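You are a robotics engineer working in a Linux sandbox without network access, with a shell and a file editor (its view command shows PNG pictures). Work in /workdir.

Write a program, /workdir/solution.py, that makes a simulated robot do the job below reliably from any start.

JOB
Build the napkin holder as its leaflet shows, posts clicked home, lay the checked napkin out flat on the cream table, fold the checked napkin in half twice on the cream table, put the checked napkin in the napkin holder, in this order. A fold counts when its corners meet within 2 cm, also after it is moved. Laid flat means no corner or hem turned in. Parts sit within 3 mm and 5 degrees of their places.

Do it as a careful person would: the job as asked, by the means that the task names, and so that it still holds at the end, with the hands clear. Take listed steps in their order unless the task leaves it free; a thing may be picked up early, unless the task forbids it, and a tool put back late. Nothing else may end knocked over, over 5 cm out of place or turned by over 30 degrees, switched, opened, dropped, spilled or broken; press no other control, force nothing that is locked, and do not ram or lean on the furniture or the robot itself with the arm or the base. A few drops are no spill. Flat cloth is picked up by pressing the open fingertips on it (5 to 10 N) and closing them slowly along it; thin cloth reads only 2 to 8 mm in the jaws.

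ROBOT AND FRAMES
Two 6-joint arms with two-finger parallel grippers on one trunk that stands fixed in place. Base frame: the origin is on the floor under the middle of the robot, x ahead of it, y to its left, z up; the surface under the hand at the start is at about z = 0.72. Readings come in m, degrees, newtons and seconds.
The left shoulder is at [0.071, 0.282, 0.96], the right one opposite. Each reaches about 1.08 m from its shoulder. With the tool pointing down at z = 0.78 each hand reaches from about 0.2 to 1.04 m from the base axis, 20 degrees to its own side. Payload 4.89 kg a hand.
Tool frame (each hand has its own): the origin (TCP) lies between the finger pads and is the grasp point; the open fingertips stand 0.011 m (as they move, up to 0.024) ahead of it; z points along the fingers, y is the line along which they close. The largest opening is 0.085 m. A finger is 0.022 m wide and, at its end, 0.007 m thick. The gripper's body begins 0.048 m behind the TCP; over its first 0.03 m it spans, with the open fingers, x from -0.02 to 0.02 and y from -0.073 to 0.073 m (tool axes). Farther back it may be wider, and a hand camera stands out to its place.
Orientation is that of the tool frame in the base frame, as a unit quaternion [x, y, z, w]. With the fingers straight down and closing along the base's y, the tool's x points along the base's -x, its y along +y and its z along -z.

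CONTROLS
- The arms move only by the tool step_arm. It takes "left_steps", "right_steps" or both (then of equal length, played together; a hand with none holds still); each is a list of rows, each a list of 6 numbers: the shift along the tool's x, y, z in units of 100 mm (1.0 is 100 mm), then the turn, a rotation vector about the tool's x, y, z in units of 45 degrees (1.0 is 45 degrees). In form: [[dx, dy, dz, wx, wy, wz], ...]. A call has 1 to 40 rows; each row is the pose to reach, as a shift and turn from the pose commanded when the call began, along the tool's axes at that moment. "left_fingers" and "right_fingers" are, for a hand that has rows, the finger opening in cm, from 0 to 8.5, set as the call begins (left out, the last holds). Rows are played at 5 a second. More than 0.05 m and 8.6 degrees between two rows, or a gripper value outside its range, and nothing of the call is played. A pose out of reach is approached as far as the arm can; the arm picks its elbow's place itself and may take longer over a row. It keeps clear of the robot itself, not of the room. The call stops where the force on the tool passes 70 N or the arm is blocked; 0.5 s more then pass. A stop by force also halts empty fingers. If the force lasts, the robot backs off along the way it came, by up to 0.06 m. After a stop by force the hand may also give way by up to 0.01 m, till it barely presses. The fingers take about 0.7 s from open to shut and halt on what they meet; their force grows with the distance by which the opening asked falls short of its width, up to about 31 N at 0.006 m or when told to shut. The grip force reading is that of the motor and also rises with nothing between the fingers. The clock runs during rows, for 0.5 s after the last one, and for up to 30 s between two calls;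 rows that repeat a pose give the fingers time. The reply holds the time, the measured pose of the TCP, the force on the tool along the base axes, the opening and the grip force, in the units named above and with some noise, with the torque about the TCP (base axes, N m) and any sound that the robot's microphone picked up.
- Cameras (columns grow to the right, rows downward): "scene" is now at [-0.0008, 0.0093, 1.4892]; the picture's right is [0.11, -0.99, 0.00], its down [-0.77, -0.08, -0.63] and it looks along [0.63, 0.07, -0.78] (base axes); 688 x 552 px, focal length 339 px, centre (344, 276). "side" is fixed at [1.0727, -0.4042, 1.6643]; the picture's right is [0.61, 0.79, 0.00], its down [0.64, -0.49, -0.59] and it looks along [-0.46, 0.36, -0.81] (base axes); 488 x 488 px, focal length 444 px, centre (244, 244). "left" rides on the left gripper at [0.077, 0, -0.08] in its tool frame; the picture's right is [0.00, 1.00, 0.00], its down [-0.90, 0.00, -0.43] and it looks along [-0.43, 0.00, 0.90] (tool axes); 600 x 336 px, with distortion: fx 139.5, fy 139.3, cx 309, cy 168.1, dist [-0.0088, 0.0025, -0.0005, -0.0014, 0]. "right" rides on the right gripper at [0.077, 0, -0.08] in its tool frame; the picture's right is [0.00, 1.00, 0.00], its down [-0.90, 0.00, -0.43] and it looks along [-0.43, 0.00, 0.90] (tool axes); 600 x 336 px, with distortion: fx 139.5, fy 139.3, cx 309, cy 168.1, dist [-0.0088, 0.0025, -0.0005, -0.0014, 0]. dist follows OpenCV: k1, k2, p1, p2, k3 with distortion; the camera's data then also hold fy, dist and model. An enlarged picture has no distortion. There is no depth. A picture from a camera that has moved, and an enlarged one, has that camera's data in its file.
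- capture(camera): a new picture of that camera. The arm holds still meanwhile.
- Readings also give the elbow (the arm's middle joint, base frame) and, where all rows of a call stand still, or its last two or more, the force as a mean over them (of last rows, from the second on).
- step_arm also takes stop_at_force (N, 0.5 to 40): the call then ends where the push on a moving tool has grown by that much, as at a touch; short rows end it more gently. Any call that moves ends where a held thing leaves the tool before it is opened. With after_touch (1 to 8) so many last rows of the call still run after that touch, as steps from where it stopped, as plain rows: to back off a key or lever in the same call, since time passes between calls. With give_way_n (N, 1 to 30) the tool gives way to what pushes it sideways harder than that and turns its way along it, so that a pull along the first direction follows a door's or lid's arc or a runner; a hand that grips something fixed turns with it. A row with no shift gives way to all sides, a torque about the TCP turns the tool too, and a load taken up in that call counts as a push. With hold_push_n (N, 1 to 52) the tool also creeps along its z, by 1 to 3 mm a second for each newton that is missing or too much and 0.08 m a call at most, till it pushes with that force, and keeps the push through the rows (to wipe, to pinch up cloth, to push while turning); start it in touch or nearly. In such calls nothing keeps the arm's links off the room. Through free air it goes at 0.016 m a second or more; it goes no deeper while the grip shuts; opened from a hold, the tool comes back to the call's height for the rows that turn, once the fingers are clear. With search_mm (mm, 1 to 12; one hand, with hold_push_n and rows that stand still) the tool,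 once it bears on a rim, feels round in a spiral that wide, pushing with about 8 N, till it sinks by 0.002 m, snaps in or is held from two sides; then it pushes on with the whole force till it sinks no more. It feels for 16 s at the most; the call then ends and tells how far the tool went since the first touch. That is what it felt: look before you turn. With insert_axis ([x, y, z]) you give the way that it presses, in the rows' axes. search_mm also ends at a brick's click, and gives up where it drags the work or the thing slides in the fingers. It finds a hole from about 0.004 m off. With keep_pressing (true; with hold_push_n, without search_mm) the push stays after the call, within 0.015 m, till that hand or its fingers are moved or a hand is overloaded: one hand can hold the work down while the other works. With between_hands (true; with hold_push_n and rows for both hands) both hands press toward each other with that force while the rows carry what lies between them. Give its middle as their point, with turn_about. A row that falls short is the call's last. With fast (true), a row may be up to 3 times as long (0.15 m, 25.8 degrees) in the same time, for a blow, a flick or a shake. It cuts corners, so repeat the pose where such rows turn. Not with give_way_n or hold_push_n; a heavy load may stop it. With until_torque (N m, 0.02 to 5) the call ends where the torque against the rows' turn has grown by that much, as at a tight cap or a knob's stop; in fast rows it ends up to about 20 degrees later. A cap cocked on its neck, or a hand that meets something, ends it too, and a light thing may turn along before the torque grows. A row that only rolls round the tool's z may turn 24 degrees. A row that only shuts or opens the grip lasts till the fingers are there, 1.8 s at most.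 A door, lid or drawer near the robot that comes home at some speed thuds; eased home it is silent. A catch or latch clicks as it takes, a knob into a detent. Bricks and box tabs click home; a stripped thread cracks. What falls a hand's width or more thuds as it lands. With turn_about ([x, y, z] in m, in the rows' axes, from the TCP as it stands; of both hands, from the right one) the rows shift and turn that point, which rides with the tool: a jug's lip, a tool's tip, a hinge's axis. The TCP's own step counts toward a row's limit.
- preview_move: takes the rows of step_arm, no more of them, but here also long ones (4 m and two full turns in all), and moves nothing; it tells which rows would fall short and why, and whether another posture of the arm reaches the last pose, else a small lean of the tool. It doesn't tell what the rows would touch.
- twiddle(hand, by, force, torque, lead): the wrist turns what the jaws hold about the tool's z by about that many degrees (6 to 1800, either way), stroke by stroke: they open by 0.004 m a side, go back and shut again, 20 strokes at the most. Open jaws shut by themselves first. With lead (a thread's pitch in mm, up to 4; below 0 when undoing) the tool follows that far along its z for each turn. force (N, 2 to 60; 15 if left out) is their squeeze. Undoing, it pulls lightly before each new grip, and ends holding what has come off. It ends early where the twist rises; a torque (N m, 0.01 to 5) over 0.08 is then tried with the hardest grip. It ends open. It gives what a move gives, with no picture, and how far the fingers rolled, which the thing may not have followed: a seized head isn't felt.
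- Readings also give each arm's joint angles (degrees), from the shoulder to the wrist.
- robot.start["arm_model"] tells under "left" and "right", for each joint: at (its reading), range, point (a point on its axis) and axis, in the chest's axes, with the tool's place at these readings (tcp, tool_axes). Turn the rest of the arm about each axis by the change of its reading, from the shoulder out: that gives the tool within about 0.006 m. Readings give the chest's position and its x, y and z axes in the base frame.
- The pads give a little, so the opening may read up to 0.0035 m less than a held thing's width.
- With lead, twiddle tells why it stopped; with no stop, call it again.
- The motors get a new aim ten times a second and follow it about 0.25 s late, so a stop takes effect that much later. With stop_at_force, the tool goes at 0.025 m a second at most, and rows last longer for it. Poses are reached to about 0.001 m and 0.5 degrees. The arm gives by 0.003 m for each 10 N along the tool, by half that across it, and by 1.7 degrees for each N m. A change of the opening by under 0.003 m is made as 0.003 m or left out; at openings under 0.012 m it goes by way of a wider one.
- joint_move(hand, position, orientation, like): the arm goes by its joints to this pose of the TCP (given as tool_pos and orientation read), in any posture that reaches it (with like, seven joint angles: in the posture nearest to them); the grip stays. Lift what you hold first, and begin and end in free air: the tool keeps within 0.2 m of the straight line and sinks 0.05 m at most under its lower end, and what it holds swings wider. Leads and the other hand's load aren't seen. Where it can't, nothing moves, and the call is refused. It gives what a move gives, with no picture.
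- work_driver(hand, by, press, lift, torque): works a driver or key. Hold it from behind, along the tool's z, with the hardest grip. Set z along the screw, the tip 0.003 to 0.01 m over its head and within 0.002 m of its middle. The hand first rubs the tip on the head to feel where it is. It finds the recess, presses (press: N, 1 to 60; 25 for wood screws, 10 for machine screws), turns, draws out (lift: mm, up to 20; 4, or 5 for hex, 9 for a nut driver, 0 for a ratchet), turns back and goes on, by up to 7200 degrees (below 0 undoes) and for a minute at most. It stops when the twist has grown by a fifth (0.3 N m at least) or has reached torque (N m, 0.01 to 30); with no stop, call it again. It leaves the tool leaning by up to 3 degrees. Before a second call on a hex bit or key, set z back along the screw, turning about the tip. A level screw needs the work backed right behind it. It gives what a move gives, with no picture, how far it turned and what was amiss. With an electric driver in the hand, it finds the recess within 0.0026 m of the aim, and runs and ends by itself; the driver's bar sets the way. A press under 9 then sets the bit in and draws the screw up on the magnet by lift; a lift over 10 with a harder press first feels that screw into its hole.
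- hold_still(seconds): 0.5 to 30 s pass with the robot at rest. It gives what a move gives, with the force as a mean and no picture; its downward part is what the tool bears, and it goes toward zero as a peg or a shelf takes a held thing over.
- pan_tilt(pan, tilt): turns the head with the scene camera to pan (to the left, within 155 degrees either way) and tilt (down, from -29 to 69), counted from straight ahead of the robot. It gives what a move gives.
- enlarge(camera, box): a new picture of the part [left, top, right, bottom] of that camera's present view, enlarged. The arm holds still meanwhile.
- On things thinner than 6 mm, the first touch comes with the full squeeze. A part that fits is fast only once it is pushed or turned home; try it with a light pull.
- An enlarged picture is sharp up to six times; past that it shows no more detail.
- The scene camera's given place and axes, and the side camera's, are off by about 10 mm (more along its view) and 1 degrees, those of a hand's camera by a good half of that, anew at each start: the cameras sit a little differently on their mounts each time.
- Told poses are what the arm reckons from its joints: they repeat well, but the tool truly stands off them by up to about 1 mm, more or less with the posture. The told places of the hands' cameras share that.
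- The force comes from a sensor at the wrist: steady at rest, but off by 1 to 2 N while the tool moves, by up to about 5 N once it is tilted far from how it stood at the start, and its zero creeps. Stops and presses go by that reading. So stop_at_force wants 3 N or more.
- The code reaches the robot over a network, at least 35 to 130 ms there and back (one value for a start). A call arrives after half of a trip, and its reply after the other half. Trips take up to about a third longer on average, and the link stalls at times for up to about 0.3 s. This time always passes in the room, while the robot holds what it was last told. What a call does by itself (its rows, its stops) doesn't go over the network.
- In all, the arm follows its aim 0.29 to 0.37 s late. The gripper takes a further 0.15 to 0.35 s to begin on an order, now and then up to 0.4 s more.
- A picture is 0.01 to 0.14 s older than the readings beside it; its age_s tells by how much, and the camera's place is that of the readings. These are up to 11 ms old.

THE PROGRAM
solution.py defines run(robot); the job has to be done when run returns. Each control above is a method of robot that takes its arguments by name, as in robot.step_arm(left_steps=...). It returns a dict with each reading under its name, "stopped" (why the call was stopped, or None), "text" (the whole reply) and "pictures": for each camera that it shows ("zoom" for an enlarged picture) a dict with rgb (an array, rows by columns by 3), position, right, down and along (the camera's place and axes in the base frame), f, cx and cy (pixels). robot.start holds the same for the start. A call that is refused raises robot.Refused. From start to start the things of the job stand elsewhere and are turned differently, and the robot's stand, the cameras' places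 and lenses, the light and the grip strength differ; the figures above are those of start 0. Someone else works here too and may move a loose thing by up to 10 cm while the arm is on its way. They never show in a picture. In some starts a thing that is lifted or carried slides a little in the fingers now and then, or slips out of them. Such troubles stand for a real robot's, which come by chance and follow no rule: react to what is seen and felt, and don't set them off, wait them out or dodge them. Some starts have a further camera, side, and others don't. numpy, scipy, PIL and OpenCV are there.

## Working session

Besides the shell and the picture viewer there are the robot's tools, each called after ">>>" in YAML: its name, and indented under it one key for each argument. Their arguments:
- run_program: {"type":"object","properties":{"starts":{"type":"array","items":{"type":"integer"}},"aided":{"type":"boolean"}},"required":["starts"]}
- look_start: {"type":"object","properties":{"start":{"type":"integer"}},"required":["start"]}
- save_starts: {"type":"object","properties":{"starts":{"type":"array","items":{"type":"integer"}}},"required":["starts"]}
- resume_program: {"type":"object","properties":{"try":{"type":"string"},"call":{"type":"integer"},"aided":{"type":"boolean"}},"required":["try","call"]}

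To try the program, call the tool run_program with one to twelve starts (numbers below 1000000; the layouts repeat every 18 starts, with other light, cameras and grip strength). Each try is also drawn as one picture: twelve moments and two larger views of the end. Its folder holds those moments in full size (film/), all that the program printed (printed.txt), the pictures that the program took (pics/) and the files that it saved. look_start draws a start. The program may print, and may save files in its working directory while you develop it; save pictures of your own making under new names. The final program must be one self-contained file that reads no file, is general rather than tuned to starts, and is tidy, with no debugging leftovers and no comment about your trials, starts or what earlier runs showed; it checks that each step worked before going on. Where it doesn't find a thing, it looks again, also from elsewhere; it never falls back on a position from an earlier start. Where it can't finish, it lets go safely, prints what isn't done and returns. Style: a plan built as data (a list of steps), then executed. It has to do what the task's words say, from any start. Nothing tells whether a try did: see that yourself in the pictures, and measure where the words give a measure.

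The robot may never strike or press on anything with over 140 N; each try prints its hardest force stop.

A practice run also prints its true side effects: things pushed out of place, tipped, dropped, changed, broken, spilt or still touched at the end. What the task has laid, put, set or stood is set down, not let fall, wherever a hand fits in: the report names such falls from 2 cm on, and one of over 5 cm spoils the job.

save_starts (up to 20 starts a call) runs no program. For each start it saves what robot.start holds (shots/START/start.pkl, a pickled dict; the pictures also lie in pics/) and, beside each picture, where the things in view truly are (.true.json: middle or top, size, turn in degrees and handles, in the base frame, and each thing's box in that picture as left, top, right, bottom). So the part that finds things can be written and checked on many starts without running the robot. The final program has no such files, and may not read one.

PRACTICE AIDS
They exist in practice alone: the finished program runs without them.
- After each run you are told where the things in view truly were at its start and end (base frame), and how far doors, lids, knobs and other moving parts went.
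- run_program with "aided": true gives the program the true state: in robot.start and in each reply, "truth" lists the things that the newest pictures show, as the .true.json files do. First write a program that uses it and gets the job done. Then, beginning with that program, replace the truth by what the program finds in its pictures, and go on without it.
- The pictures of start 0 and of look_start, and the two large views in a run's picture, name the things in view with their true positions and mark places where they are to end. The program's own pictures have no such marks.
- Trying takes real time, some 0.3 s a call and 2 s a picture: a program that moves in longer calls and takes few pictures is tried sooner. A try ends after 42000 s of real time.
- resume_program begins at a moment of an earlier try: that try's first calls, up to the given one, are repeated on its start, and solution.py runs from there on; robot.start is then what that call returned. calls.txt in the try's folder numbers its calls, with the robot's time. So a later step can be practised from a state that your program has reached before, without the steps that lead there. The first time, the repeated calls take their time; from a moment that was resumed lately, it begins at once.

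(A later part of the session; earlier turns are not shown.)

```bash
cd /workdir; cat src/outline.py src/hands.py src/room.py
```

```text
# ---------------------------------------------------------------- the napkin's outline

SIDE, CHECK, BLUR = 0.331, 0.083, 0.0035
Tip = collections.namedtuple("Tip", "place out angle")


class Outline:
    """The napkin as it lies, seen from above: `mask` and `stripes` are maps on the plan."""

    def __init__(self, plan, mask, stripes):
        contours, _ = cv2.findContours(mask.astype(np.uint8), cv2.RETR_EXTERNAL, cv2.CHAIN_APPROX_NONE)
        rim = ndimage.gaussian_filter1d(plan.places(max(contours, key=len)[:, 0, ::-1]), 1.0, axis=0, mode="wrap")
        along = np.cumsum(np.linalg.norm(rim - np.roll(rim, 1, 0), axis=1))
        self.rim = np.column_stack([np.interp(np.arange(along[0], along[-1], 0.002), along, v) for v in rim.T])
        self.plan, self.mask, self.stripes = plan, mask, stripes & mask
        self.middle = plan.places(np.argwhere(mask).mean(0))
        self.share = mask.sum() * plan.cell ** 2 / SIDE ** 2
        self.depths = (ndimage.distance_transform_edt(mask) - ndimage.distance_transform_edt(~mask)) * plan.cell

    def depth(self, points):
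        """How far the points lie inside the outline."""
        return ndimage.map_coordinates(self.depths, self.plan.cells(np.atleast_2d(points)).T, order=1, mode="nearest")

    def edge(self, point, way):
        """Where the cloth ends on the way from the point."""
        ray = point + np.outer(np.arange(0, SIDE, 0.001), unit(way))
        return ray[np.argmax(self.depth(ray) < 0)] - unit(way) * BLUR

    def tip(self, way):
        """The outline's farthest point that way, the way in which it points and its angle."""
        place, cloth = self.rim[np.argmax(self.rim @ way)], self.plan.places(np.argwhere(self.mask))
        near = cloth[np.linalg.norm(cloth - place, axis=1) < 0.06]
        out = unit(place - near.mean(0))
        return Tip(place - out * BLUR, out, len(near) * self.plan.cell ** 2 / (np.pi * 0.06 ** 2) * 360)

    def band(self, angle):
        """The middle of the napkin along that heading if its hems ran across it, and how well the stripes agree."""
        normal = direction(angle)
        rim = (self.rim - self.middle) @ normal
        stripes = (self.plan.places(np.argwhere(self.stripes)) - self.middle) @ normal
        spare = (SIDE - np.ptp(rim)) / 2
        middles = (rim.max() + rim.min()) / 2 + np.linspace(-1, 1, 41) * max(spare, 0)

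        def near(values, line):
            return np.exp(-((values - middles[:, None] - line) / 0.005) ** 2).sum(1)

        scores = sum(near(stripes, k * CHECK) for k in (-1, 0, 1)) + sum(near(rim, k * SIDE / 2) for k in (-1, 1))
        return scores.max() * ramp(spare, -0.02, -0.003), angle, middles[scores.argmax()]

    def corners(self):
        """Where the four corners would be, in turn, if nothing were turned in."""
        first = max(self.band(angle) for angle in np.arange(0, 180, 1.5))
        first = max(self.band(first[1] + angle) for angle in np.arange(-1, 1.1, 0.5))
        second = max(self.band(first[1] + 90 + angle) for angle in np.arange(-8, 8.1, 0.5))
        normals = np.array([direction(first[1]), direction(second[1]), UP])
        return np.array([self.middle + np.linalg.solve(normals, (first[2] + a * SIDE / 2, second[2] + b * SIDE / 2, 0))
                         for a, b in ((1, 1), (-1, 1), (-1, -1), (1, -1))])

    def gaps(self):
        """Points along the hems' proper places, corners first, as (distance from the cloth, point, way out)."""
        centre, found = self.corners.mean(0), []
        for share, (corner, following) in itertools.product(np.arange(8) / 8, zip(self.corners, np.roll(self.corners, -1, 0))):
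            point = corner + share * (following - corner)
            out = unit((corner + following) / 2 - centre) if share else unit(corner - centre)
            nearest = self.rim[np.linalg.norm(self.rim - point, axis=1).argmin()]
            found.append((-self.depth(point)[0], point, unit(out * 0.008 + point - nearest)))
        return found

    @property
    def flat(self):
        return self.share > 0.95 and max(gap for gap, _, _ in self.gaps()) < 0.012

    def box(self):
        """The middle of the smallest rectangle around the outline and its two sides as vectors, the longer first."""
        corners = self.plan.places(cv2.boxPoints(cv2.minAreaRect(self.plan.cells(self.rim).astype(np.float32))))
        return corners.mean(0), *sorted((corners[1] - corners[0], corners[2] - corners[1]), key=norm, reverse=True)

    def measures(self, length, width):
        """Is it a rectangle of about that size?"""
        _, long, short = self.box()
        return (-0.022 < norm(long) - length < 0.02 and -0.022 < norm(short) - width < 0.02
                and self.share * SIDE ** 2 > 0.85 * norm(long) * norm(short))


def blueness(view, points):
    """How much bluer than the table the points look; NaN where they are out of the picture or behind the fingers."""
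    red, _, blue = untinted(view)
    rays = (points - view.place) @ view.fingers[0][1][:3, :3]
    return np.where(-rays[..., 0] < 0.65 * rays[..., 2], view.sample(view.project(points), blue - red), np.nan)


def trace(view, middle, allowed, height=TABLE):
    """The napkin's outline, or None, and whether all of it shows. `allowed` tells at which points it may lie."""
    plan = Plan(middle, 0.45, 0.002, height + 0.003)
    places = plan.grid()
    blue = blueness(view, places)
    shown = np.isfinite(blue)
    blue = np.where(shown & allowed(places), blue, 0)
    core = ndimage.binary_opening(blue > 0.42, iterations=2)
    labels, count = ndimage.label(ndimage.binary_dilation(core, iterations=5))
    if not count:
        return None, False
    near = labels == 1 + ndimage.sum(core, labels, range(1, count + 1)).argmax()
    mask = ndimage.binary_fill_holes(ndimage.binary_closing(near & (blue > 0.15), iterations=2))
    mask = ndimage.binary_opening(mask)
    if mask.sum() * plan.cell ** 2 < 0.004:
        return None, False
    red = plan.draw(view, view.logs[..., 0])
    stripes = cv2.morphologyEx(np.nan_to_num(red), cv2.MORPH_TOPHAT, np.ones((7, 7))) > 0.25
    return Outline(plan, mask, stripes), bool(ndimage.binary_erosion(shown, iterations=3)[mask].all())


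# ---------------------------------------------------------------- hands on cloth

PUSH = 6


def look_down(bench, middle, distance, half=None):
    """A picture from as straight above the place as either hand's camera can get."""
    options, blocks = [], bench.blocks()
    for hand, yaw, lean in itertools.product(HANDS, (0, 90, -90, 170, -170), range(0, 60, 10)):
        root = bench.rig.arms[hand].root
        axes = turn(direction(heading(middle - root) - 90), lean) @ facing(yaw)
        tool = bench.eyes[hand].aim(middle, distance, axes, 0.07)
        if bench.room(hand, tool, 0.085, blocks) > 0.02:
            options.append((lean + abs(yaw) / 40 + 3 * norm(middle - root), hand, tool))
    if not options:
        raise Trouble("no camera gets over that place")
    _, hand, tool = min(options, key=lambda option: option[0])
    bench.take_over(hand)
    bench.travel(hand, tool, fingers=0.085)
    return bench.eyes[hand].look(None if half is None else area(middle, half, 0))


def on_holder(bench, points, margin):
    return np.abs(apply(np.linalg.inv(bench.holder), points)[..., :2]).max(-1) < SLAB.half[0] + margin


def see_napkin(bench):
    """The napkin's outline on the table; where it is not all in view, the camera follows it or searches."""
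    places = [bench.spot + LEFT * y for y in (0, 0.3, -0.3, -0.6)]
    middle, distance = bench.napkin if bench.napkin is not None else places[1], 0.46

    def allowed(points):
        hidden = (points[..., 0] > bench.back + 0.01) & (points[..., 1] < bench.back_end - 0.03)
        return (inside(bench.table, points) > -0.02) & ~on_holder(bench, points, 0.005) & ~hidden

    for _ in range(6):
        view = look_down(bench, middle, distance, 0.55 * distance)
        napkin, whole = trace(view, middle, allowed)
        dbg_cloth(bench, view, napkin, whole)
        if whole and norm(napkin.middle - middle) < 0.12:
            bench.napkin = at_height(napkin.middle, TABLE)
            return napkin
        if napkin is None and not places:
            break
        middle = places.pop(0) if napkin is None else at_height(napkin.middle, TABLE)
        distance = min(distance + 0.04, 0.56)
    raise Trouble("the napkin does not show on the table")


def leaning(way, degrees):
    """The turn that swings the fingertips back against that way."""
    return turn(direction(heading(way) + 90), degrees)


def fingertips(bench, hand):
    return apply(bench.rig.tool(hand), UP * tip_reach(bench.rig.opening(hand)))


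def reaching(bench, hand, point, axes, opening=0.0, most=60):
    """Like touching, with the tool swung out of these axes as little as the arm needs, by `most` degrees at most."""
    arm, tools = bench.rig.arms[hand], []
    pivot = direction(heading(point - arm.root) - 90)
    for swing in (swing for swing in (0, 10, -10, 20, -20, 30, 40, 50, 60) if swing <= most):
        tools.append(touching(point, turn(pivot, swing) @ axes, opening))
        if arm.margin(tools[-1]) > 10:
            return tools[-1]
    return max(tools, key=arm.margin)


def contacts(bench, hand, point, across, opening):
    """The poses, cheapest first with their cost, that put both fingertips on the table about the point, to close
    along `across`."""
    found, arm, blocks = [], bench.rig.arms[hand], bench.blocks()[1:]
    for side, tilt in itertools.product((90, -90), (0, 8, -8, 15, -15, 28, -28, 40, -40)):
        axes = facing(heading(across) + side, tilt)
        tool = touching(at_height(point - axes[:, 0] * 0.011 * np.sign(tilt), TABLE), axes, opening)
        if all(bench.room(hand, shifted(tool, shift), 0.06, blocks) > 0 for shift in (across * 0.03, -across * 0.03, UP * 0.1)):
            found.append((abs(tilt) / 20 + (arm.yaw(tool) / 250) ** 2 + max(0, 12 - arm.margin(tool)) / 8, tool))
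    return sorted(found, key=lambda contact: contact[0])


def passes(bench, start, stops, blocks):
    """Can the hands go on from the start through the stops, each a pose by hand, without winding a wrist round?"""
    arms, legs = bench.rig.arms, []
    for stop in stops:
        for hand, tool in stop.items():
            if arms[hand].margin(tool) < 6 or abs(arms[hand].yaw(tool) - arms[hand].yaw(start[hand])) > 100:
                return False
            if bench.room(hand, tool, 0.02, blocks[1:] if apply(tool, UP * TIP)[2] < TABLE + 0.02 else blocks) < 0.001:
                return False
            legs.append((hand, start[hand], tool))
        if len(stop) == 2 and apart(bench, stop) < 0.004:
            return False
        start = stop
    return all(bench.room(hand, arms[hand].line(begin, end)[0](0.5), 0.02, blocks[1:]) > 0 for hand, begin, end in legs)


def both_contacts(bench, options, drags, count=4):
    """The cheapest pairs of the two hands' contacts, as (cost, tools), in which they stay apart while they shut."""
    found = {}
    for left, right in sorted(itertools.product(*(contact[:14] for contact in options)), key=lambda pair: pair[0][0] + pair[1][0]):
        tools = dict(zip(HANDS, (left[1], right[1])))
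        sides = tuple(tool[:3, 1] @ contact[0][1][:3, 1] > 0 for tool, contact in zip(tools.values(), options))
        if sides not in found and all(apart(bench, {hand: shifted(tools[hand], drag * share) for hand, drag in zip(HANDS, drags)}) > 0.012
                                      for share in (1, 0)):
            found[sides] = left[0] + right[0], tools
    return list(found.values())[:count]


def held_line(tools):
    """The middle, on the table, between the shut fingertips, and the way from there to those of the first hand."""
    tips = [at_height(apply(tool, UP * TIP), TABLE) for tool in tools.values()]
    return (tips[0] + tips[-1]) / 2, (tips[0] - tips[-1]) / 2


def swung(bench, tools, place, spin, way, lean, spread=0.0):
    """The hands moved as one to that place: turned about the vertical by `spin`, leaned, and each by `spread` farther
    from the other."""
    half = held_line(tools)[1]
    half = turn(UP, spin) @ (half + unit(half) * spread)
    return {hand: reaching(bench, hand, place + half * SIDES[hand], leaning(way, lean) @ turn(UP, spin) @ tool[:3, :3], most=20)
            for hand, tool in tools.items()}


def hover(bench, tools, opening):
    """Bring one hand or both to 0.1 m over these poses; two hands come in together, each from its own side."""
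    rig, blocks = bench.rig, bench.blocks()
    above = {hand: shifted(tool, UP * 0.1) for hand, tool in tools.items()}
    if len(tools) == 1:
        bench.take_over(*tools)
        return bench.travel(*next(iter(above.items())), fingers=opening)
    for hand in sorted(HANDS, key=lambda hand: abs(rig.place(hand)[1])):
        aside = (shifted(above[hand], (LEFT * SIDES[hand] + UP / 3) * y) for y in (0.12, 0.08, 0.04))
        bench.travel(hand, next((tool for tool in aside if bench.room(hand, tool, opening, blocks) > 0.005), above[hand]), fingers=opening)
    glide(bench, [above], 0.15)


def check_unmoved(bench, hand, napkin):
    """Make sure, from close by, that the napkin still lies as it was seen."""
    view, rim = bench.eyes[hand].look(napkin.rim), napkin.rim[::5]
    rim = rim[np.linalg.norm(rim - fingertips(bench, hand), axis=1) < 0.22]
    inward = np.array([unit(napkin.middle - point) for point in rim])
    within, beyond = blueness(view, rim + inward * 0.018), blueness(view, rim - inward * 0.022)
    wrong = np.sum(within < 0.1) + np.sum(beyond > 0.35)
    note('unmoved', wrong, np.isfinite(within).sum())
    if wrong > 0.25 * np.isfinite(within).sum() + 2:
        raise Trouble("the napkin is no longer where it was")


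def press_on(bench, tools, push):
    """Lower the fingertips from above these poses till they press on the cloth."""
    rig = bench.rig
    rig.follow({hand: [shifted(tool, UP * 0.025)] for hand, tool in tools.items()}, speed=0.12)
    rig.follow({hand: [shifted(tool, UP * 0.002)] for hand, tool in tools.items()}, speed=0.025, stop_at_force=6)
    rig.stay(list(tools), 4, hold_push_n=push)


def holding(bench, hand):
    return 0.0007 < bench.rig.opening(hand) < 0.018


def pinch(bench, tools, drags, push=PUSH):
    """Pinch the cloth up; while it shuts, each hand moves by its drag."""
    rig = bench.rig
    press_on(bench, tools, push)
    longest = max(norm(drag) for drag in drags.values())
    rig.follow({hand: [shifted(rig.tool(hand), drags[hand])] for hand in tools}, speed=max(longest / 4, 0.001),
               rest=1 if longest else 4, fingers=0.008, hold_push_n=push)
    # The fingers shut tight only once they no longer bear hard on the table.
    rig.follow({hand: [shifted(rig.tool(hand), UP * 0.00065 * max(rig.force(hand)[2] - 1.5, push - 2))] for hand in tools}, rest=4, fingers=0)
    note('pinch', [(rig.opening(hand), rig.state[hand + '_gripper_force']) for hand in tools])
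    if not all(holding(bench, hand) for hand in tools):
        raise Trouble("the fingers did not catch the cloth")


def release(bench, opening, stops):
    """Open the fingers and draw them off the cloth through the stops."""
    bench.rig.stay(list(stops[0]), 4, fingers=opening)
    bench.rig.follow({hand: [stop[hand] for stop in stops] for hand in stops[0]}, speed=0.1)


def glide(bench, stops, speed, **options):
    """Move through the stops, each a tool pose by hand, and make sure that the hands arrive."""
    reply = bench.rig.follow({hand: [stop[hand] for stop in stops] for hand in stops[0]}, speed=speed, **options)
    if reply["stopped"] or any(norm(bench.rig.place(hand) - tool[:3, 3]) > 0.01 for hand, tool in stops[-1].items()):
        raise Trouble(f"the hands did not get there: {reply['stopped']}")


def carry(bench, stops, speed):
    """Move the cloth through the stops."""
    glide(bench, stops, speed)
    if not all(holding(bench, hand) for hand in stops[0]):
        raise Trouble("the cloth has slipped from the fingers")


def present(bench, hands):
    return {hand: bench.rig.tool(hand) for hand in hands}


def draw_taut(bench, most):
    """Move the hands apart, each by `most` at most, till the cloth pulls; tells how far each is to stay out."""
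    before = held_line(present(bench, HANDS))[1]
    bench.rig.follow({hand: [shifted(bench.rig.tool(hand), unit(before) * side * most)] for hand, side in SIDES.items()},
                     speed=0.025, stop_at_force=3)
    after = held_line(present(bench, HANDS))[1]
    note('span', round(2 * norm(before), 3), round(2 * norm(after), 3))
    return max(0.0, norm(after) - norm(before) - 0.003)


def part_hands(bench):
    """Where the arms lie close together, draw each hand back to its own side."""
    rig = bench.rig
    if apart(bench, present(bench, HANDS)) < 0.08:
        rig.follow({hand: [shifted(rig.tool(hand), unit(at_height(rig.arms[hand].root - rig.place(hand), 0)) * 0.06 + LEFT * side * 0.08)]
                    for hand, side in SIDES.items()}, speed=0.15)


def free_hands(bench):
    """Lay whatever cloth the hands still hold on the free spot, let go and draw the hands back."""
    rig = bench.rig
    hands = [hand for hand in HANDS if holding(bench, hand)]
    if hands and max(fingertips(bench, hand)[2] for hand in hands) < TABLE + 0.07:
        rig.stay(hands, 4, fingers=0.025)
        hands = []
    if hands:
        tools = present(bench, hands)
        middle, half = held_line(tools)
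        height = max(fingertips(bench, hand)[2] for hand in hands) - TABLE + 0.05
        for place in (middle + UP * height, bench.spot + UP * height, bench.spot + UP * 0.03):
            rig.follow({hand: [reaching(bench, hand, place + half * SIDES[hand], facing(rig.arms[hand].yaw(tool)))]
                        for hand, tool in tools.items()}, speed=0.15)
        release(bench, 0.06, [{hand: shifted(rig.tool(hand), UP * 0.12) for hand in hands}])
        bench.napkin, bench.trail = bench.spot, None
    for hand in HANDS:
        if rig.place(hand)[2] < TABLE + 0.15:
            rig.nudge(hand, UP * 0.04 - rig.tool(hand)[:3, 2] * 0.04, speed=0.1)
    part_hands(bench)
    for hand in HANDS:
        bench.park(hand)


# ---------------------------------------------------------------- a place for the napkin

def bare_cells(view, plan):
    """Where the view shows smooth table or the napkin."""
    maps = colour_maps(view)
    grain = np.hypot(*np.gradient(cv2.GaussianBlur(view.logs[..., 1], (0, 0), 0.8)))
    napkin = ndimage.binary_opening(plan.draw(view, maps["napkin"]) > 0.5, iterations=2)
    smooth = plan.draw(view, maps["table"] * ramp(grain, 0.05, 0.025)) > 0.5
    return ndimage.binary_opening(smooth | ndimage.binary_dilation(napkin, iterations=10), np.ones((13, 13)))


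def survey(bench):
    """Find how far the things behind the holder reach; tells how far the holder can slide to the right."""
    holder = bench.holder[:3, 3]
    plan = Plan(holder, 0.9, 0.005)
    places = plan.grid()
    free = on_holder(bench, places, 0.035)
    for y in (-0.35, 0, 0.4):
        view = look_down(bench, at_height(holder + LEFT * y, TABLE), 0.5)
        free |= bare_cells(view, plan)
        dbg(view, 'map')
    taken = ~ndimage.binary_closing(free, iterations=3) & (inside(bench.table, places) > 0.04)
    taken = places[ndimage.binary_opening(taken, np.ones((5, 5)))] - holder
    behind = taken[(taken[:, 0] > 0.12) & (taken[:, 0] < 0.26) & (np.abs(taken[:, 1]) < 0.45)] + holder
    if len(behind):
        bench.back, bench.back_end = max(bench.back, behind[:, 0].min()), behind[:, 1].max() + 0.02
    beside = taken[(np.abs(taken[:, 0]) < 0.1) & (taken[:, 1] < 0)]
    return min(0.45, -beside[:, 1].max(initial=-1) - SLAB.half[0] - 0.02)


def leeway(points, blocks):
    """How far the points on the table stay from the blocks."""
    return room_around(np.c_[points[:, :2], np.full(len(points), TABLE + 0.01), np.zeros(len(points))], blocks)


def clearance(bench, points, blocks):
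    """How far the points on the table stay from its edge and from the blocks."""
    return min(inside(bench.table, points).min(), leeway(points, blocks))


def rim_of(middle, along, length, width):
    """Points round a rectangle whose length lies along that way."""
    spots = np.array([(a, b) for a in (-0.5, 0, 0.5) for b in (-0.5, 0, 0.5)])
    return middle + spots @ (along * length, np.cross(UP, along) * width)


def strain(bench, spot):
    """How awkward it is for the arms to work on a napkin that is spread out about the spot."""
    total = 0.0
    for hand, side in SIDES.items():
        near, far = (norm(at_height(spot + vec(x, side * SIDE / 2, 0) - bench.rig.arms[hand].root, 0))
                     for x in (-SIDE / 2, SIDE / 2))
        total += (max(0, far - 0.8) / 0.1) ** 2 + (max(0, 0.45 - near) / 0.07) ** 2
    return total + (max(0, 0.57 - spot[0]) / 0.06) ** 2 + (max(0, abs(spot[1]) - 0.05) / 0.12) ** 2


def make_room(bench):
    """Choose a free spot for the napkin that both hands reach, and slide the holder to the right of it."""
    bench.heap = None
    check_holder(bench)
    run, holder, blocks = survey(bench), bench.holder[:3, 3], bench.fixtures()[1:]

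    def cost(spot):
        shift = max(0, holder[1] - spot[1] + 0.43)
        spare = clearance(bench, rim_of(spot, AHEAD, SIDE, SIDE + 0.08), blocks)
        if spare < 0.01 or shift > run + 0.07:
            return np.inf
        return strain(bench, spot) + shift + 20 * max(0, shift - run) + 40 * max(0, 0.035 - spare)

    bench.spot = min(Plan(holder, 0.6, 0.015).grid().reshape(-1, 3), key=cost)
    if cost(bench.spot) == np.inf:
        raise Trouble("there is no room on the table for the napkin")
    shift = min(run, holder[1] - bench.spot[1] + 0.43)
    note('room', bench.spot, 'run', run, 'shift', shift, 'back', bench.back, bench.back_end, 'holder', holder)
    if shift > 0.025:
        pull_holder(bench, RIGHT_SLAT, -LEFT * shift - AHEAD * min(0.03, shift / 4))
```

```bash
cd /workdir; cat src/flat.py src/main.py src/dev.py
```

```text
# ---------------------------------------------------------------- laying the napkin out flat

BITE, IRON, ONE_LAYER = 0.05, 0.07, 0.0022
FINE, LIGHT, FLIP = (0.02, 0.04), 3, True
Hold = collections.namedtuple("Hold", "point across drag")
Drape = collections.namedtuple("Drape", "drop span length width")
CONE, TRIANGLE, SQUARE = Drape(0.42, 0, 0.45, 0.18), Drape(0.235, 0.42, 0.25, 0.46), Drape(0.3, 0.29, SIDE, SIDE)
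Grasp = collections.namedtuple("Grasp", "cost shape holds front bite apex", defaults=(BITE, None))
Round = collections.namedtuple("Round", "cost grasp tools spin way turned centre run")


def beak_hold(tip, inset=0.028):
    """A pinch that folds the tip along its middle."""
    if inset is None and tip.angle > 82:
        return Hold(at_height(tip.place - tip.out * 0.034, TABLE), -tip.out, -tip.out * 0.02)
    return Hold(at_height(tip.place - tip.out * (inset or 0.028), TABLE), np.cross(UP, tip.out), np.zeros(3))


def hem_grasps(bench, cost, tips, front, apex=None):
    """The napkin hangs open from the two ends of a hem, the better the nearer to them it is held."""
    inset, bite = (0.028, BITE) if bench.missed else FINE
    for order in (tips, tips[::-1]):
        if unit(order[0].place - order[1].place)[1] > -0.25:
            hand = next((hand for hand, tip in zip(HANDS, order) if tip is apex), None)
            yield Grasp(cost, SQUARE, {hand: beak_hold(tip, inset) for hand, tip in zip(HANDS, order)}, front, bite, hand)


def square_grasps(bench, napkin):
    """What is turned in should hang at the bottom."""
    corners = napkin.corners
    tips = [napkin.tip(unit(corner - corners.mean(0))) for corner in corners]
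    gaps = [norm(tip.place - corner) + max(0, abs(tip.angle - 100) - 12) / 1200 for tip, corner in zip(tips, corners)]
    for k in range(4):
        if max(gaps[k], gaps[k - 1]) < 0.085:
            yield from hem_grasps(bench, 16 * (gaps[k] + gaps[k - 1]), (tips[k], tips[k - 1]), unit(corners[k] - corners[k - 3]))


def triangle_grasps(bench, napkin, ends):
    """Where the napkin lies folded from corner to corner, its short sides are hems."""
    up = unit(np.cross(UP, ends[0].place - ends[1].place))
    up *= np.sign(up @ (napkin.middle - ends[0].place))
    apex = napkin.tip(up)
    for end, other in (ends, ends[::-1]):
        side = apex.place - end.place
        if side @ up > 0.165 and apex.angle < 135 and 0.24 < norm(side) < 0.35:
            front = unit(np.cross(UP, side))
            yield from hem_grasps(bench, 0.7 + 6 * abs(SIDE - norm(side)) + max(0, end.angle - 65) / 60, (apex, end),
                                  front * np.sign(front @ (end.place - other.place)), apex)


def grasps_on(bench, napkin, stale):
    """The ways to take the napkin, best first. Hung from a tip it becomes a cone with a corner at each end, and hung
    from these a triangle. When the last rounds have gained nothing, it all begins anew."""
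    found = list(square_grasps(bench, napkin)) if napkin.share > 0.56 else []
    ways = [direction(angle) for angle in range(0, 360, 10)]
    longest = max(ways, key=lambda way: np.ptp(napkin.rim @ way))
    ends = [napkin.tip(way) for way in (longest, -longest)]
    chord = ends[0].place - ends[1].place
    if norm(chord) > 0.36:
        holds = dict(zip(HANDS, map(beak_hold, sorted(ends, key=lambda end: -end.place[1]))))
        sides = list(triangle_grasps(bench, napkin, ends)) if 0.38 < napkin.share < 0.65 else []
        cost = 1.9 + 8 * max(0, 0.42 - norm(chord)) + 0.8 * bool(sides)
        found += sides + [Grasp(cost, TRIANGLE, holds, unit(np.cross(UP, chord)) * sense) for sense in (1, -1)]
    knot = napkin.plan.places(np.argwhere(napkin.stripes).mean(0)) if napkin.stripes.any() else napkin.middle
    for tip in {tuple(tip.place.round(2)): tip for tip in map(napkin.tip, ways)}.values():
        free = norm(tip.place - knot) if bench.trail is None else (tip.place - napkin.middle) @ bench.trail
        cost = 3.9 - 4 * min(free, 0.25) + max(0, tip.angle - 85) / 60 - 4 * stale
        found += [Grasp(cost, CONE, {hand: beak_hold(tip)}, tip.out) for hand in HANDS]
    found = [grasp._replace(cost=grasp.cost + sum(0.4 * (norm(hold.point - place) < 0.02) for hold in grasp.holds.values() for place in bench.missed))
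             for grasp in found if all(inside(bench.table, hold.point + np.outer((-0.03, 0.03), hold.across)).min() > 0.008
                                       for hold in grasp.holds.values())]
    return sorted(found, key=lambda grasp: grasp.cost)


def ironing(tool, middle):
    """How a hand moves while it opens, so that the finger nearer to the napkin's middle stays where it is."""
    across = unit(at_height(tool[:3, 1], 0))
    return across * np.clip(2 * across @ unit(apply(tool, UP * TIP) - middle), -1, 1) * (IRON / 2 + 0.002)


def withdrawn(tool):
    return shifted(tool, UP * 0.03 - tool[:3, 2] * 0.07)


def course(bench, plan, tools, spread=0.0):
    """The stops that hang the napkin up and those that draw it onto the table."""
    shape, start, hang = plan.grasp.shape, held_line(tools)[0], plan.centre - plan.way * plan.run
    top, length = max(0.33, shape.drop + 0.075), plan.run + shape.length / 2 - 0.025
    lifting = (swung(bench, tools, start + along * (hang - start) + UP * z * top, plan.spin * spun, AHEAD, 0, -0.006)
               for along, z, spun in ((0.02, 0.18, 0), (0.1, 0.5, 0.1), (0.35, 0.85, 0.4), (0.7, 1, 0.75), (1, 1, 1)))
    laying = (swung(bench, tools, hang + plan.way * along * length + UP * z * shape.drop, plan.spin, AHEAD, 0, spread)
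              for along, z in ((0, 1.13), (0.24, 0.93), (0.52, 0.62), (0.76, 0.35), (0.94, 0.12), (1, 0.02)))
    return lifting, laying


def feasible(bench, plan, start, stops, blocks):
    """Can the hands pass the stops and then open on the table?"""
    stops, kept = itertools.tee(stops)
    if not passes(bench, start, stops, blocks):
        return False
    ends = {hand: shifted(tool, ironing(tool, plan.centre) * (not plan.turned)) for hand, tool in list(kept)[-1].items()}
    return all(bench.room(hand, place, IRON, blocks[1:]) > 0 for hand, tool in ends.items() for place in (tool, withdrawn(tool)))


def landings(bench, shape):
    """Where and which way that shape could be drawn onto the table, as (cost, way, centre, run)."""
    blocks = bench.blocks()[1:]
    for angle, x, y, drag in itertools.product(range(0, 360, 30), (0, -0.04, 0.04), (0, 0.07, 0.14), (0.09, 0.05, 0.01)):
        way, centre, run = direction(angle), bench.spot + vec(x, y, 0), shape.length / 2 + drag
        foot = rim_of(centre - way * run, way, 0, shape.width)
        rim = rim_of(centre, way, shape.length, shape.width)
        if (clearance(bench, rim, blocks) > 0.005 and leeway(foot, blocks) > 0.015
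                and (shape is not CONE or inside(bench.table, foot).min() > 0)):
            askew = abs(wrap(angle, 90)) / 300 if shape is SQUARE else abs(wrap(angle - 90 * (shape is CONE), 180)) / 100
            yield 1.2 * norm(centre - bench.spot) + 3 * (0.09 - drag) + askew + 5 * max(0, 0.07 - leeway(rim, blocks)), way, centre, run


def rounds_for(bench, grasp, places, turn_over):
    """All the rounds that begin with that grasp, feasible or not."""
    options = [contacts(bench, hand, hold.point, hold.across, grasp.bite) for hand, hold in grasp.holds.items()]
    if len(options) == 1:
        starts = [(cost, {hand: tool}) for hand in grasp.holds for cost, tool in options[0][:4]]
    else:
        starts = both_contacts(bench, options, [hold.drag for hold in grasp.holds.values()])
    sides = [(0, False)] + [(-0.6 if turn_over else 0.8, True)] * (grasp.shape is SQUARE)
    for (cost, tools), (more, turned), (effort, way, centre, run) in itertools.product(starts, sides, places):
        spin = wrap(heading(way) - heading(grasp.front) + 180 * turned)
        if abs(spin) < (115 if len(tools) == 2 else 180):
            yield Round(grasp.cost + 0.1 * cost + more + effort + abs(spin) / 700, grasp, tools, spin, way, turned, centre, run)


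def best_round(bench, napkin, stale, turn_over):
    """The cheapest round that the arms can do."""
    blocks, best = bench.blocks(), None
    places = {shape: list(landings(bench, shape)) for shape in (CONE, TRIANGLE, SQUARE)}
    for grasp in grasps_on(bench, napkin, stale):
        limit = np.inf if best is None else best.cost
        if grasp.cost - 0.6 * turn_over > limit:
            break
        for plan in sorted((plan for plan in rounds_for(bench, grasp, places[grasp.shape], turn_over) if plan.cost < limit),
                           key=lambda plan: plan.cost):
            tools = {hand: shifted(tool, grasp.holds[hand].drag) for hand, tool in plan.tools.items()}
            if feasible(bench, plan, tools, itertools.chain(*course(bench, plan, tools, 0.01)), blocks):
                best = plan
                break
    if best is None:
        raise Trouble("no hand reaches the napkin")
    return best


def iron_out(bench, hands, middle):
    """Open the pinches on the table, so that the fingers smooth the gathered cloth away from its middle."""
    rig = bench.rig
    rig.stay(hands, 5, hold_push_n=PUSH)
    shifts = {hand: ironing(tool, middle) for hand, tool in present(bench, hands).items()}
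    rig.follow({hand: [shifted(rig.tool(hand), shift)] for hand, shift in shifts.items()},
               speed=max(0.005, max(map(norm, shifts.values())) / 2), rest=2, fingers=IRON, hold_push_n=PUSH)
    rig.follow({hand: [shifted(tool, UP * 0.015), withdrawn(tool)] for hand, tool in present(bench, hands).items()}, speed=0.12)


def take_up(bench, napkin, plan):
    """Pinch the napkin; of a triangle's two apexes only one may get between the fingers."""
    grasp, tools = plan.grasp, plan.tools
    drags = {hand: hold.drag for hand, hold in grasp.holds.items()}
    hover(bench, tools, grasp.bite)
    try:
        pinch(bench, tools, drags, LIGHT if grasp.apex else PUSH)
        for push in (2.5, 2):
            if grasp.apex and bench.rig.opening(grasp.apex) > ONE_LAYER:
                iron_out(bench, [grasp.apex], napkin.middle)
                bench.rig.stay(grasp.apex, 3, fingers=grasp.bite)
                pinch(bench, {grasp.apex: tools[grasp.apex]}, {grasp.apex: drags[grasp.apex]}, push)
    except Trouble:
        bench.missed += [hold.point for hand, hold in grasp.holds.items() if not holding(bench, hand)]
        iron_out(bench, list(tools), napkin.middle)
        raise
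    bench.missed = []
    return present(bench, tools)


def spread_out(bench, napkin, plan):
    """One round: pinch the napkin up, let it hang, taut if from two hands, and draw it onto the table."""
    hands, shape = list(plan.tools), plan.grasp.shape
    dbg_plan('round', plan.tools)
    note('plan', {CONE: 'cone', TRIANGLE: 'tri', SQUARE: 'sq'}[shape], round(plan.cost, 2), round(plan.grasp.cost, 2), 'flip' * plan.turned, 'apex' * bool(plan.grasp.apex), plan.grasp.apex, 'bite', plan.grasp.bite, 'spin', round(plan.spin), 'way', round(heading(plan.way)), 'run', round(plan.run - shape.length / 2, 2), plan.centre[:2])
    tools = take_up(bench, napkin, plan)
    carry(bench, list(course(bench, plan, tools)[0]), 0.2)
    spread = 0.0
    if len(hands) == 2:
        slack = max(0.01, shape.span / 2 - norm(held_line(tools)[1]))
        most = next((most for most in (slack, slack / 2) if feasible(
            bench, plan, present(bench, hands), course(bench, plan, tools, most)[1], bench.blocks())), 0.01)
        spread = draw_taut(bench, most + 0.008) - 0.008
        dbg_hang(bench)
    bench.napkin, bench.trail = plan.centre, -plan.way
    carry(bench, list(course(bench, plan, tools, spread)[1]), 0.16)
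    dbg_hands(bench, 'laid', hands if shape is SQUARE else [])
    if plan.turned:
        release(bench, 0.05, [{hand: withdrawn(bench.rig.tool(hand)) for hand in hands}])
    else:
        iron_out(bench, hands, plan.centre)
    part_hands(bench)


def sweep(bench, gap, point, out):
    """Smooth the cloth out to the point: one fingertip holds it down while the other strokes outward."""
    rig, narrow, wide = bench.rig, 0.014, 0.084
    start = point - out * (np.clip(2 * gap + 0.012, 0.068, 0.13) - narrow / 2)
    options = [(cost + 2 * (rig.place(hand)[2] > TABLE + 0.2), hand, tool) for hand in HANDS
               for cost, tool in contacts(bench, hand, start + out * 0.02, out, narrow)[:1]]
    if options and inside(bench.table, start) > 0.025:
        _, hand, tool = min(options, key=lambda option: option[0])
        tool = shifted(tool, -out * 0.02)
        dbg_plan('sweep', {hand: tool})
        bench.take_over(hand)
        bench.travel(hand, shifted(tool, UP * 0.06), fingers=narrow)
        press_on(bench, {hand: tool}, PUSH)
        rig.nudge(hand, out * (wide - narrow) / 2, speed=0.015, fingers=wide, hold_push_n=PUSH)
        rig.nudge(hand, UP * 0.06, speed=0.12)


def smooth(bench, napkin):
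    """Sweep all the corners out, then whatever is still turned in, for as long as that helps."""
    least, before = -1, np.inf
    while napkin.share > 0.8:
        gaps = napkin.gaps()
        missing, chosen = sum(max(0, gap[0]) for gap in gaps), [gap for gap in gaps[:4] if gap[0] > least]
        worst = max((gap for gap in gaps[4:] if all(norm(gap[1] - other[1]) > 0.1 for other in chosen)), key=lambda gap: gap[0])
        chosen += [worst] if worst[0] > 0.01 else []
        if not chosen or missing > 0.75 * before:
            break
        for gap in sorted(chosen, key=lambda gap: gap[1][1] < napkin.middle[1]):
            sweep(bench, *gap)
        napkin, least, before = see_napkin(bench), 0.007, missing
    return napkin


def lay_flat(bench):
    """Spread and smooth the napkin, round by round, till its whole square shows within reach."""
    bench.folds, bench.missed, shares = 0, [], []
    napkin = see_napkin(bench)
    for _ in range(24):
        dbg_cap()
        if dbg_flat(napkin, 0) and inside(bench.table, napkin.rim).min() > 0 and first_fold(bench, napkin) is not None:
            bench.seen = napkin
            return
        stale = len(shares) > 4 and max(shares[-4:]) < min(0.75, shares[-5] + 0.05)
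        try:
            spread_out(bench, napkin, best_round(bench, napkin, stale, FLIP and napkin.share > 0.8 and not napkin.flat))
            napkin = smooth(bench, see_napkin(bench))
        except Trouble as trouble:
            note('TROUBLE', trouble)
            free_hands(bench)
            napkin = see_napkin(bench)
        shares = [napkin.share] if stale else shares + [napkin.share]
    raise Trouble("the napkin does not come flat")


# ---------------------------------------------------------------- the plan

Step = collections.namedtuple("Step", "name action arguments recovery attempts")


def recover_part(bench):
    sort_out_parts(bench)


def recover_napkin(bench):
    """Put the cloth down; tells the step to go back to if its folds are lost."""
    bench.seen = None
    free_hands(bench)
    return LAY_FLAT if bench.folds < 0 else None


def clear_hands(bench):
    for hand in HANDS:
        bench.park(hand)


LAY_FLAT = Step("lay the napkin out flat", lay_flat, (), recover_napkin, 2)
PLAN = [
    Step("find the base and its parts", get_bearings, (), None, 3),
    Step("click the far left post home", fit_part, (("post", 0),), recover_part, 5),
    Step("click the far right post home", fit_part, (("post", 3),), recover_part, 5),
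    Step("click the near left post home", fit_part, (("post", 1),), recover_part, 5),
    Step("click the near right post home", fit_part, (("post", 2),), recover_part, 5),
    Step("slide the left slat in", fit_part, (LEFT_SLAT,), recover_part, 5),
    Step("slide the right slat in", fit_part, (RIGHT_SLAT,), recover_part, 5),
    Step("slide the near slat in", fit_part, (NEAR_SLAT,), recover_part, 5),
    Step("slide the far slat in", fit_part, (FAR_SLAT,), recover_part, 5),
    Step("make room for the napkin", make_room, (), None, 3),
    LAY_FLAT,
    Step("fold the napkin in half", fold_once, (), recover_napkin, 5),
    Step("fold the napkin in half again", fold_again, (), recover_napkin, 5),
    Step("put the napkin in the holder", put_away, (), recover_napkin, 4),
    Step("take the hands away", clear_hands, (), None, 2),
]


def run(robot):
    bench, failures, index, recovery = Bench(robot), collections.Counter(), 0, None
    while index < len(PLAN):
        step = PLAN[index]
        try:
            earlier, recovery = recovery and recovery(bench), None
            if earlier:
                index = PLAN.index(earlier)
                continue
            note('STEP', step.name, round(time.time() - T0))
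            step.action(bench, *step.arguments)
            index += 1
        except TimeUp:
            return print('TIME UP in', step.name)
        except (Trouble, robot.Refused) as trouble:
            print(f"{step.name}: {trouble}")
            note('TROUBLE', trouble)
            failures[index] += 1
            recovery = step.recovery
            if failures[index] >= step.attempts:
                print("Not done:", "; ".join(step.name for step in PLAN[index:]))
                return
    print("Done.", round(time.time() - T0))
import os, time, pickle
np.set_printoptions(precision=4, suppress=True, linewidth=150)
START = int(os.getcwd().split('start')[-1].split('_')[0]) if 'start' in os.getcwd() else -1
T0 = time.time()
_call = Rig.call
def _logged(self, name, **k):
    r = _call(self, name, **k)
    self.n = getattr(self, 'n', 0) + 1
    extra = [l for l in r['text'].split('\n') if not l.startswith(('t:', 'left_', 'right_', 'chest', 'head', 'left j', 'right j')) and 'times; it has' not in l]
    with open('log.txt', 'a') as f:
        f.write(f"#{self.n} t={self.state['t']} real={time.time()-T0:.0f} {name} " + str({a: (len(b) if a.endswith('_steps') else b) for a, b in k.items()}) + ''.join(
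            f" | {h[0]} {self.state[h+'_tool_pos']} F{self.state[h+'_ft_force']} o={self.state[h+'_opening']} g={self.state[h+'_gripper_force']}" for h in HANDS if h + '_steps' in k) + ' ' + ' / '.join(extra) + '\n')
    return r
Rig.call = _logged
def note(*a):
    with open('log.txt', 'a') as f:
        print('   >>', *a, file=f)
def truth(rig, name):
    return [t for t in rig.state.get('truth', []) if t['name'] == name]
def snap(rig, cam, p, rad, tag):
    "dev picture about world point p"
    if cam in HANDS:
        c = dict(f=139.5, cx=309, cy=168); d = apply(np.linalg.inv(rig.tool(cam)), p) - vec(.077, 0, -.08)
        v = vec(d[1], d @ vec(-.903, 0, -.43), d @ vec(-.43, 0, .903)); W, H = 600, 336
    else:
        if not hasattr(rig, 'sc') or rig.sc[0] != rig.state['head pan, tilt']:
            rig.sc = rig.state['head pan, tilt'], rig.call('capture', camera='scene')['pictures']['scene']
        c = rig.sc[1]; d = p - c['position']; v = vec(d @ c['right'], d @ c['down'], d @ c['along']); H, W = c['rgb'].shape[:2]
    u = c['cx'] + c['f'] * v[0] / v[2]; w = c['cy'] + c['f'] * v[1] / v[2]; r = c['f'] * rad / v[2]
    rx = min(r * W / H, W / 2); r = min(r, H / 2); u = np.clip(u, rx, W - rx); w = np.clip(w, r, H - r)
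    pic = rig.call('enlarge', camera=cam, box=[int(u - rx), int(w - r), int(u + rx), int(w + r)])['pictures']['zoom']
    cv2.imwrite(f's{rig.n:03d}_{tag}.png', pic['rgb'][:, :, ::-1])
    return pic
def dbg(view, tag, *things):
    global DBG
    DBG = globals().get('DBG', 0) + 1
    k = 2 if tag == 'stock' else 1
    im = cv2.resize(view.rgb, None, fx=k, fy=k, interpolation=cv2.INTER_CUBIC)
    for shape, frame in things:
        for p in visible_edges(view, shape, frame, [t for t in things if t[0] is not shape])[1]:
            cv2.circle(im, (int((p[0] * k + (k - 1) / 2) * 8), int((p[1] * k + (k - 1) / 2) * 8)), 5, (0, 255, 0), -1, cv2.LINE_AA, 3)
    cv2.imwrite(f'd{DBG:03d}_{tag}.jpg', im[:, :, ::-1])
    pickle.dump((dict(rgb=view.rgb, told=view.told, frame=view.frame, f=view.f, centre=view.centre, white=view.white, fingers=[(s.boxes, f) for s, f in view.fingers]), [(s.boxes, f) for s, f in things]), open(f'd{DBG:03d}_{tag}.pkl', 'wb'))
    note('pic', DBG, tag)
LAST = {}
def _px(napkin, p):
    c = napkin.plan.cells(p); return int((napkin.plan.count - c[1]) * 2), int((napkin.plan.count - c[0]) * 2)
def dbg_cloth(bench, view, napkin, whole):
    global DBG
    DBG = globals().get('DBG', 0) + 1
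    t = truth(bench.rig, 'checked napkin'); t = t[0] if t else None
    pickle.dump((dict(rgb=view.rgb, told=view.told, frame=view.frame, f=view.f, centre=view.centre, white=view.white, fingers=[(s.boxes, f) for s, f in view.fingers]), []), open(f'd{DBG:03d}_cloth.pkl', 'wb'))
    pickle.dump(dict(truth=t, table=bench.table, holder=bench.holder, spot=bench.spot, trail=bench.trail, back=(bench.back, bench.back_end), middle=None if napkin is None else napkin.middle, call=bench.rig.n, fitted=list(bench.fitted), eyes={h: (e.mount, e.trim, e.white, e.lens.f, e.lens.centre) for h, e in bench.eyes.items()}, more={k: v for k, v in vars(bench).items() if k not in ('rig', 'eyes', 'fitted', 'loose', 'load')}), open(f'd{DBG:03d}_state.pk', 'wb'))
    if napkin is None:
        cv2.imwrite(f'c{DBG:03d}.jpg', view.rgb[:, :, ::-1]); return note('pic', DBG, 'no napkin')
    im = np.nan_to_num(napkin.plan.draw(view, view.rgb.astype(np.float32)))[::-1, ::-1, ::-1].astype(np.uint8)
    im = cv2.resize(im, None, fx=2, fy=2, interpolation=cv2.INTER_CUBIC)
    for p in napkin.rim[::3]: cv2.circle(im, _px(napkin, p), 1, (0, 255, 255), -1)
    sq = napkin.share > 0.6
    if sq: cv2.polylines(im, [np.array([_px(napkin, p) for p in napkin.corners])], True, (0, 160, 0), 1)
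    for k, p in enumerate(t['own_corners'] if t else []): cv2.circle(im, _px(napkin, np.array(p)), 5, (0, 0, 255), 2); cv2.putText(im, str(k), _px(napkin, np.array(p) + (0.01, 0, 0)), 0, 0.6, (0, 0, 255), 2)
    _, a, b = napkin.box()
    text = f"#{bench.rig.n} a={napkin.share:.3f} box={norm(a):.3f}x{norm(b):.3f}" + (f" gap={max(g[0] for g in napkin.gaps()):.3f}" if sq else '') + (f" open={t['lies_open']} top={t['top_z']}" if t else '')
    u, v = _px(napkin, napkin.middle); u, v = np.clip(u, 270, 630), np.clip(v, 270, 630)
    LAST.update(im=im, napkin=napkin, name=f'c{DBG:03d}.jpg', crop=(slice(v - 270, v + 270), slice(u - 270, u + 270)))
    cv2.putText(im, text, (u - 268, v + 262), 0, 0.48, (0, 0, 0), 3); cv2.putText(im, text, (u - 268, v + 262), 0, 0.48, (255, 255, 255), 1)
    cv2.imwrite(LAST['name'], im[LAST['crop']])
    c = np.array(t['own_corners']) if t else None
    note('cloth', DBG, text, '' if whole else 'CUT', '' if t is None else f"d={[round(1000 * norm(c[i] - c[j])) for i, j in ((0, 1), (1, 2), (2, 3), (3, 0), (0, 2), (1, 3))]} z={(1000 * (c[:, 2] - TABLE)).round().astype(int).tolist()}")
def dbg_plan(tag, tools):
    for hand, T in tools.items():
        p = apply(T, UP * 0.02); y = T[:3, 1] * (0.008 if tag == 'sweep' else 0.028)
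        if LAST:
            cv2.line(LAST['im'], _px(LAST['napkin'], p - y), _px(LAST['napkin'], p + y), (255, 0, 255) if hand == 'left' else (0, 255, 0), 3)
            cv2.imwrite(LAST['name'], LAST['im'][LAST['crop']])
    note(tag, [(h[0], T[:2, 3].round(3).tolist(), round(swing_and_yaw(T[:3, :3])[1]), round(np.degrees(np.arccos(min(1, -T[2, 2]))))) for h, T in tools.items()])
def dbg_map(free):
    cv2.imwrite('map.png', cv2.resize(free[::-1, ::-1].astype(np.uint8) * 255, None, fx=2, fy=2, interpolation=cv2.INTER_NEAREST))
def dbg_hands(bench, tag, hands, box=(195, 90, 425, 280)):
    if not DETAIL: return
    for h in hands:
        pic = bench.rig.call('enlarge', camera=h, box=list(box))['pictures']['zoom']
        cv2.imwrite(f's{bench.rig.n:03d}{h[0]}_{tag}.jpg', pic['rgb'][:, 60:-60, ::-1])
        t = truth(bench.rig, 'checked napkin')
        if t:
            c = np.array(t[0]['own_corners']); k = apply(np.linalg.inv(bench.rig.tool(h)), c) * 1000
            note(tag, 'o', bench.rig.opening(h), ((c - (0, 0, TABLE)) * 1000).round().astype(int).tolist(), 'd', [round(1000 * norm(c[i] - c[j])) for i, j in ((0, 1), (1, 2), (2, 3), (3, 0), (0, 2), (1, 3))], 'tool', k[np.linalg.norm(k, axis=1) < 50].round().astype(int).tolist())
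DETAIL = True
CAP = 5400
def dbg_cap():
    if time.time() - T0 > CAP: raise TimeUp()
class TimeUp(Exception): pass

def _lenient(self, length, width):
    _, long, short = self.box()
    return -0.04 < norm(long) - length < 0.05 and -0.04 < norm(short) - width < 0.05
Outline.measures = _lenient
CAP = 3200

def dbg_flat(napkin, tries):
    return napkin.flat
def dbg_hang(bench):
    if not DETAIL: return
    rig = bench.rig; p = (rig.place('left') + rig.place('right')) / 2 - UP * 0.17
    if 'side' in rig.robot.start['pictures']:
        c = rig.robot.start['pictures']['side']; d = p - c['position']; v = vec(d @ c['right'], d @ c['down'], d @ c['along'])
        r = c['f'] * 0.3 / v[2]; u, w = (np.clip(c[k] + c['f'] * v[i] / v[2], r, 488 - r) for i, k in enumerate(('cx', 'cy')))
        pic = rig.call('enlarge', camera='side', box=[int(u - r), int(w - r), int(u + r), int(w + r)])['pictures']['zoom']
        cv2.imwrite(f's{rig.n:03d}s_hang.jpg', pic['rgb'][:, :, ::-1])
    try: snap(rig, 'scene', p, 0.25, 'hang')
    except Exception as e: note('snap', e)
FINE = [(0.028, 0.05), (0.02, 0.04), (None, 0.04)][START % 3]
FLIP, LIGHT = START // 3 % 2 == 0, (3, 4.5)[START // 6 % 2]
note('VARIANT', FINE, FLIP, LIGHT)
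```

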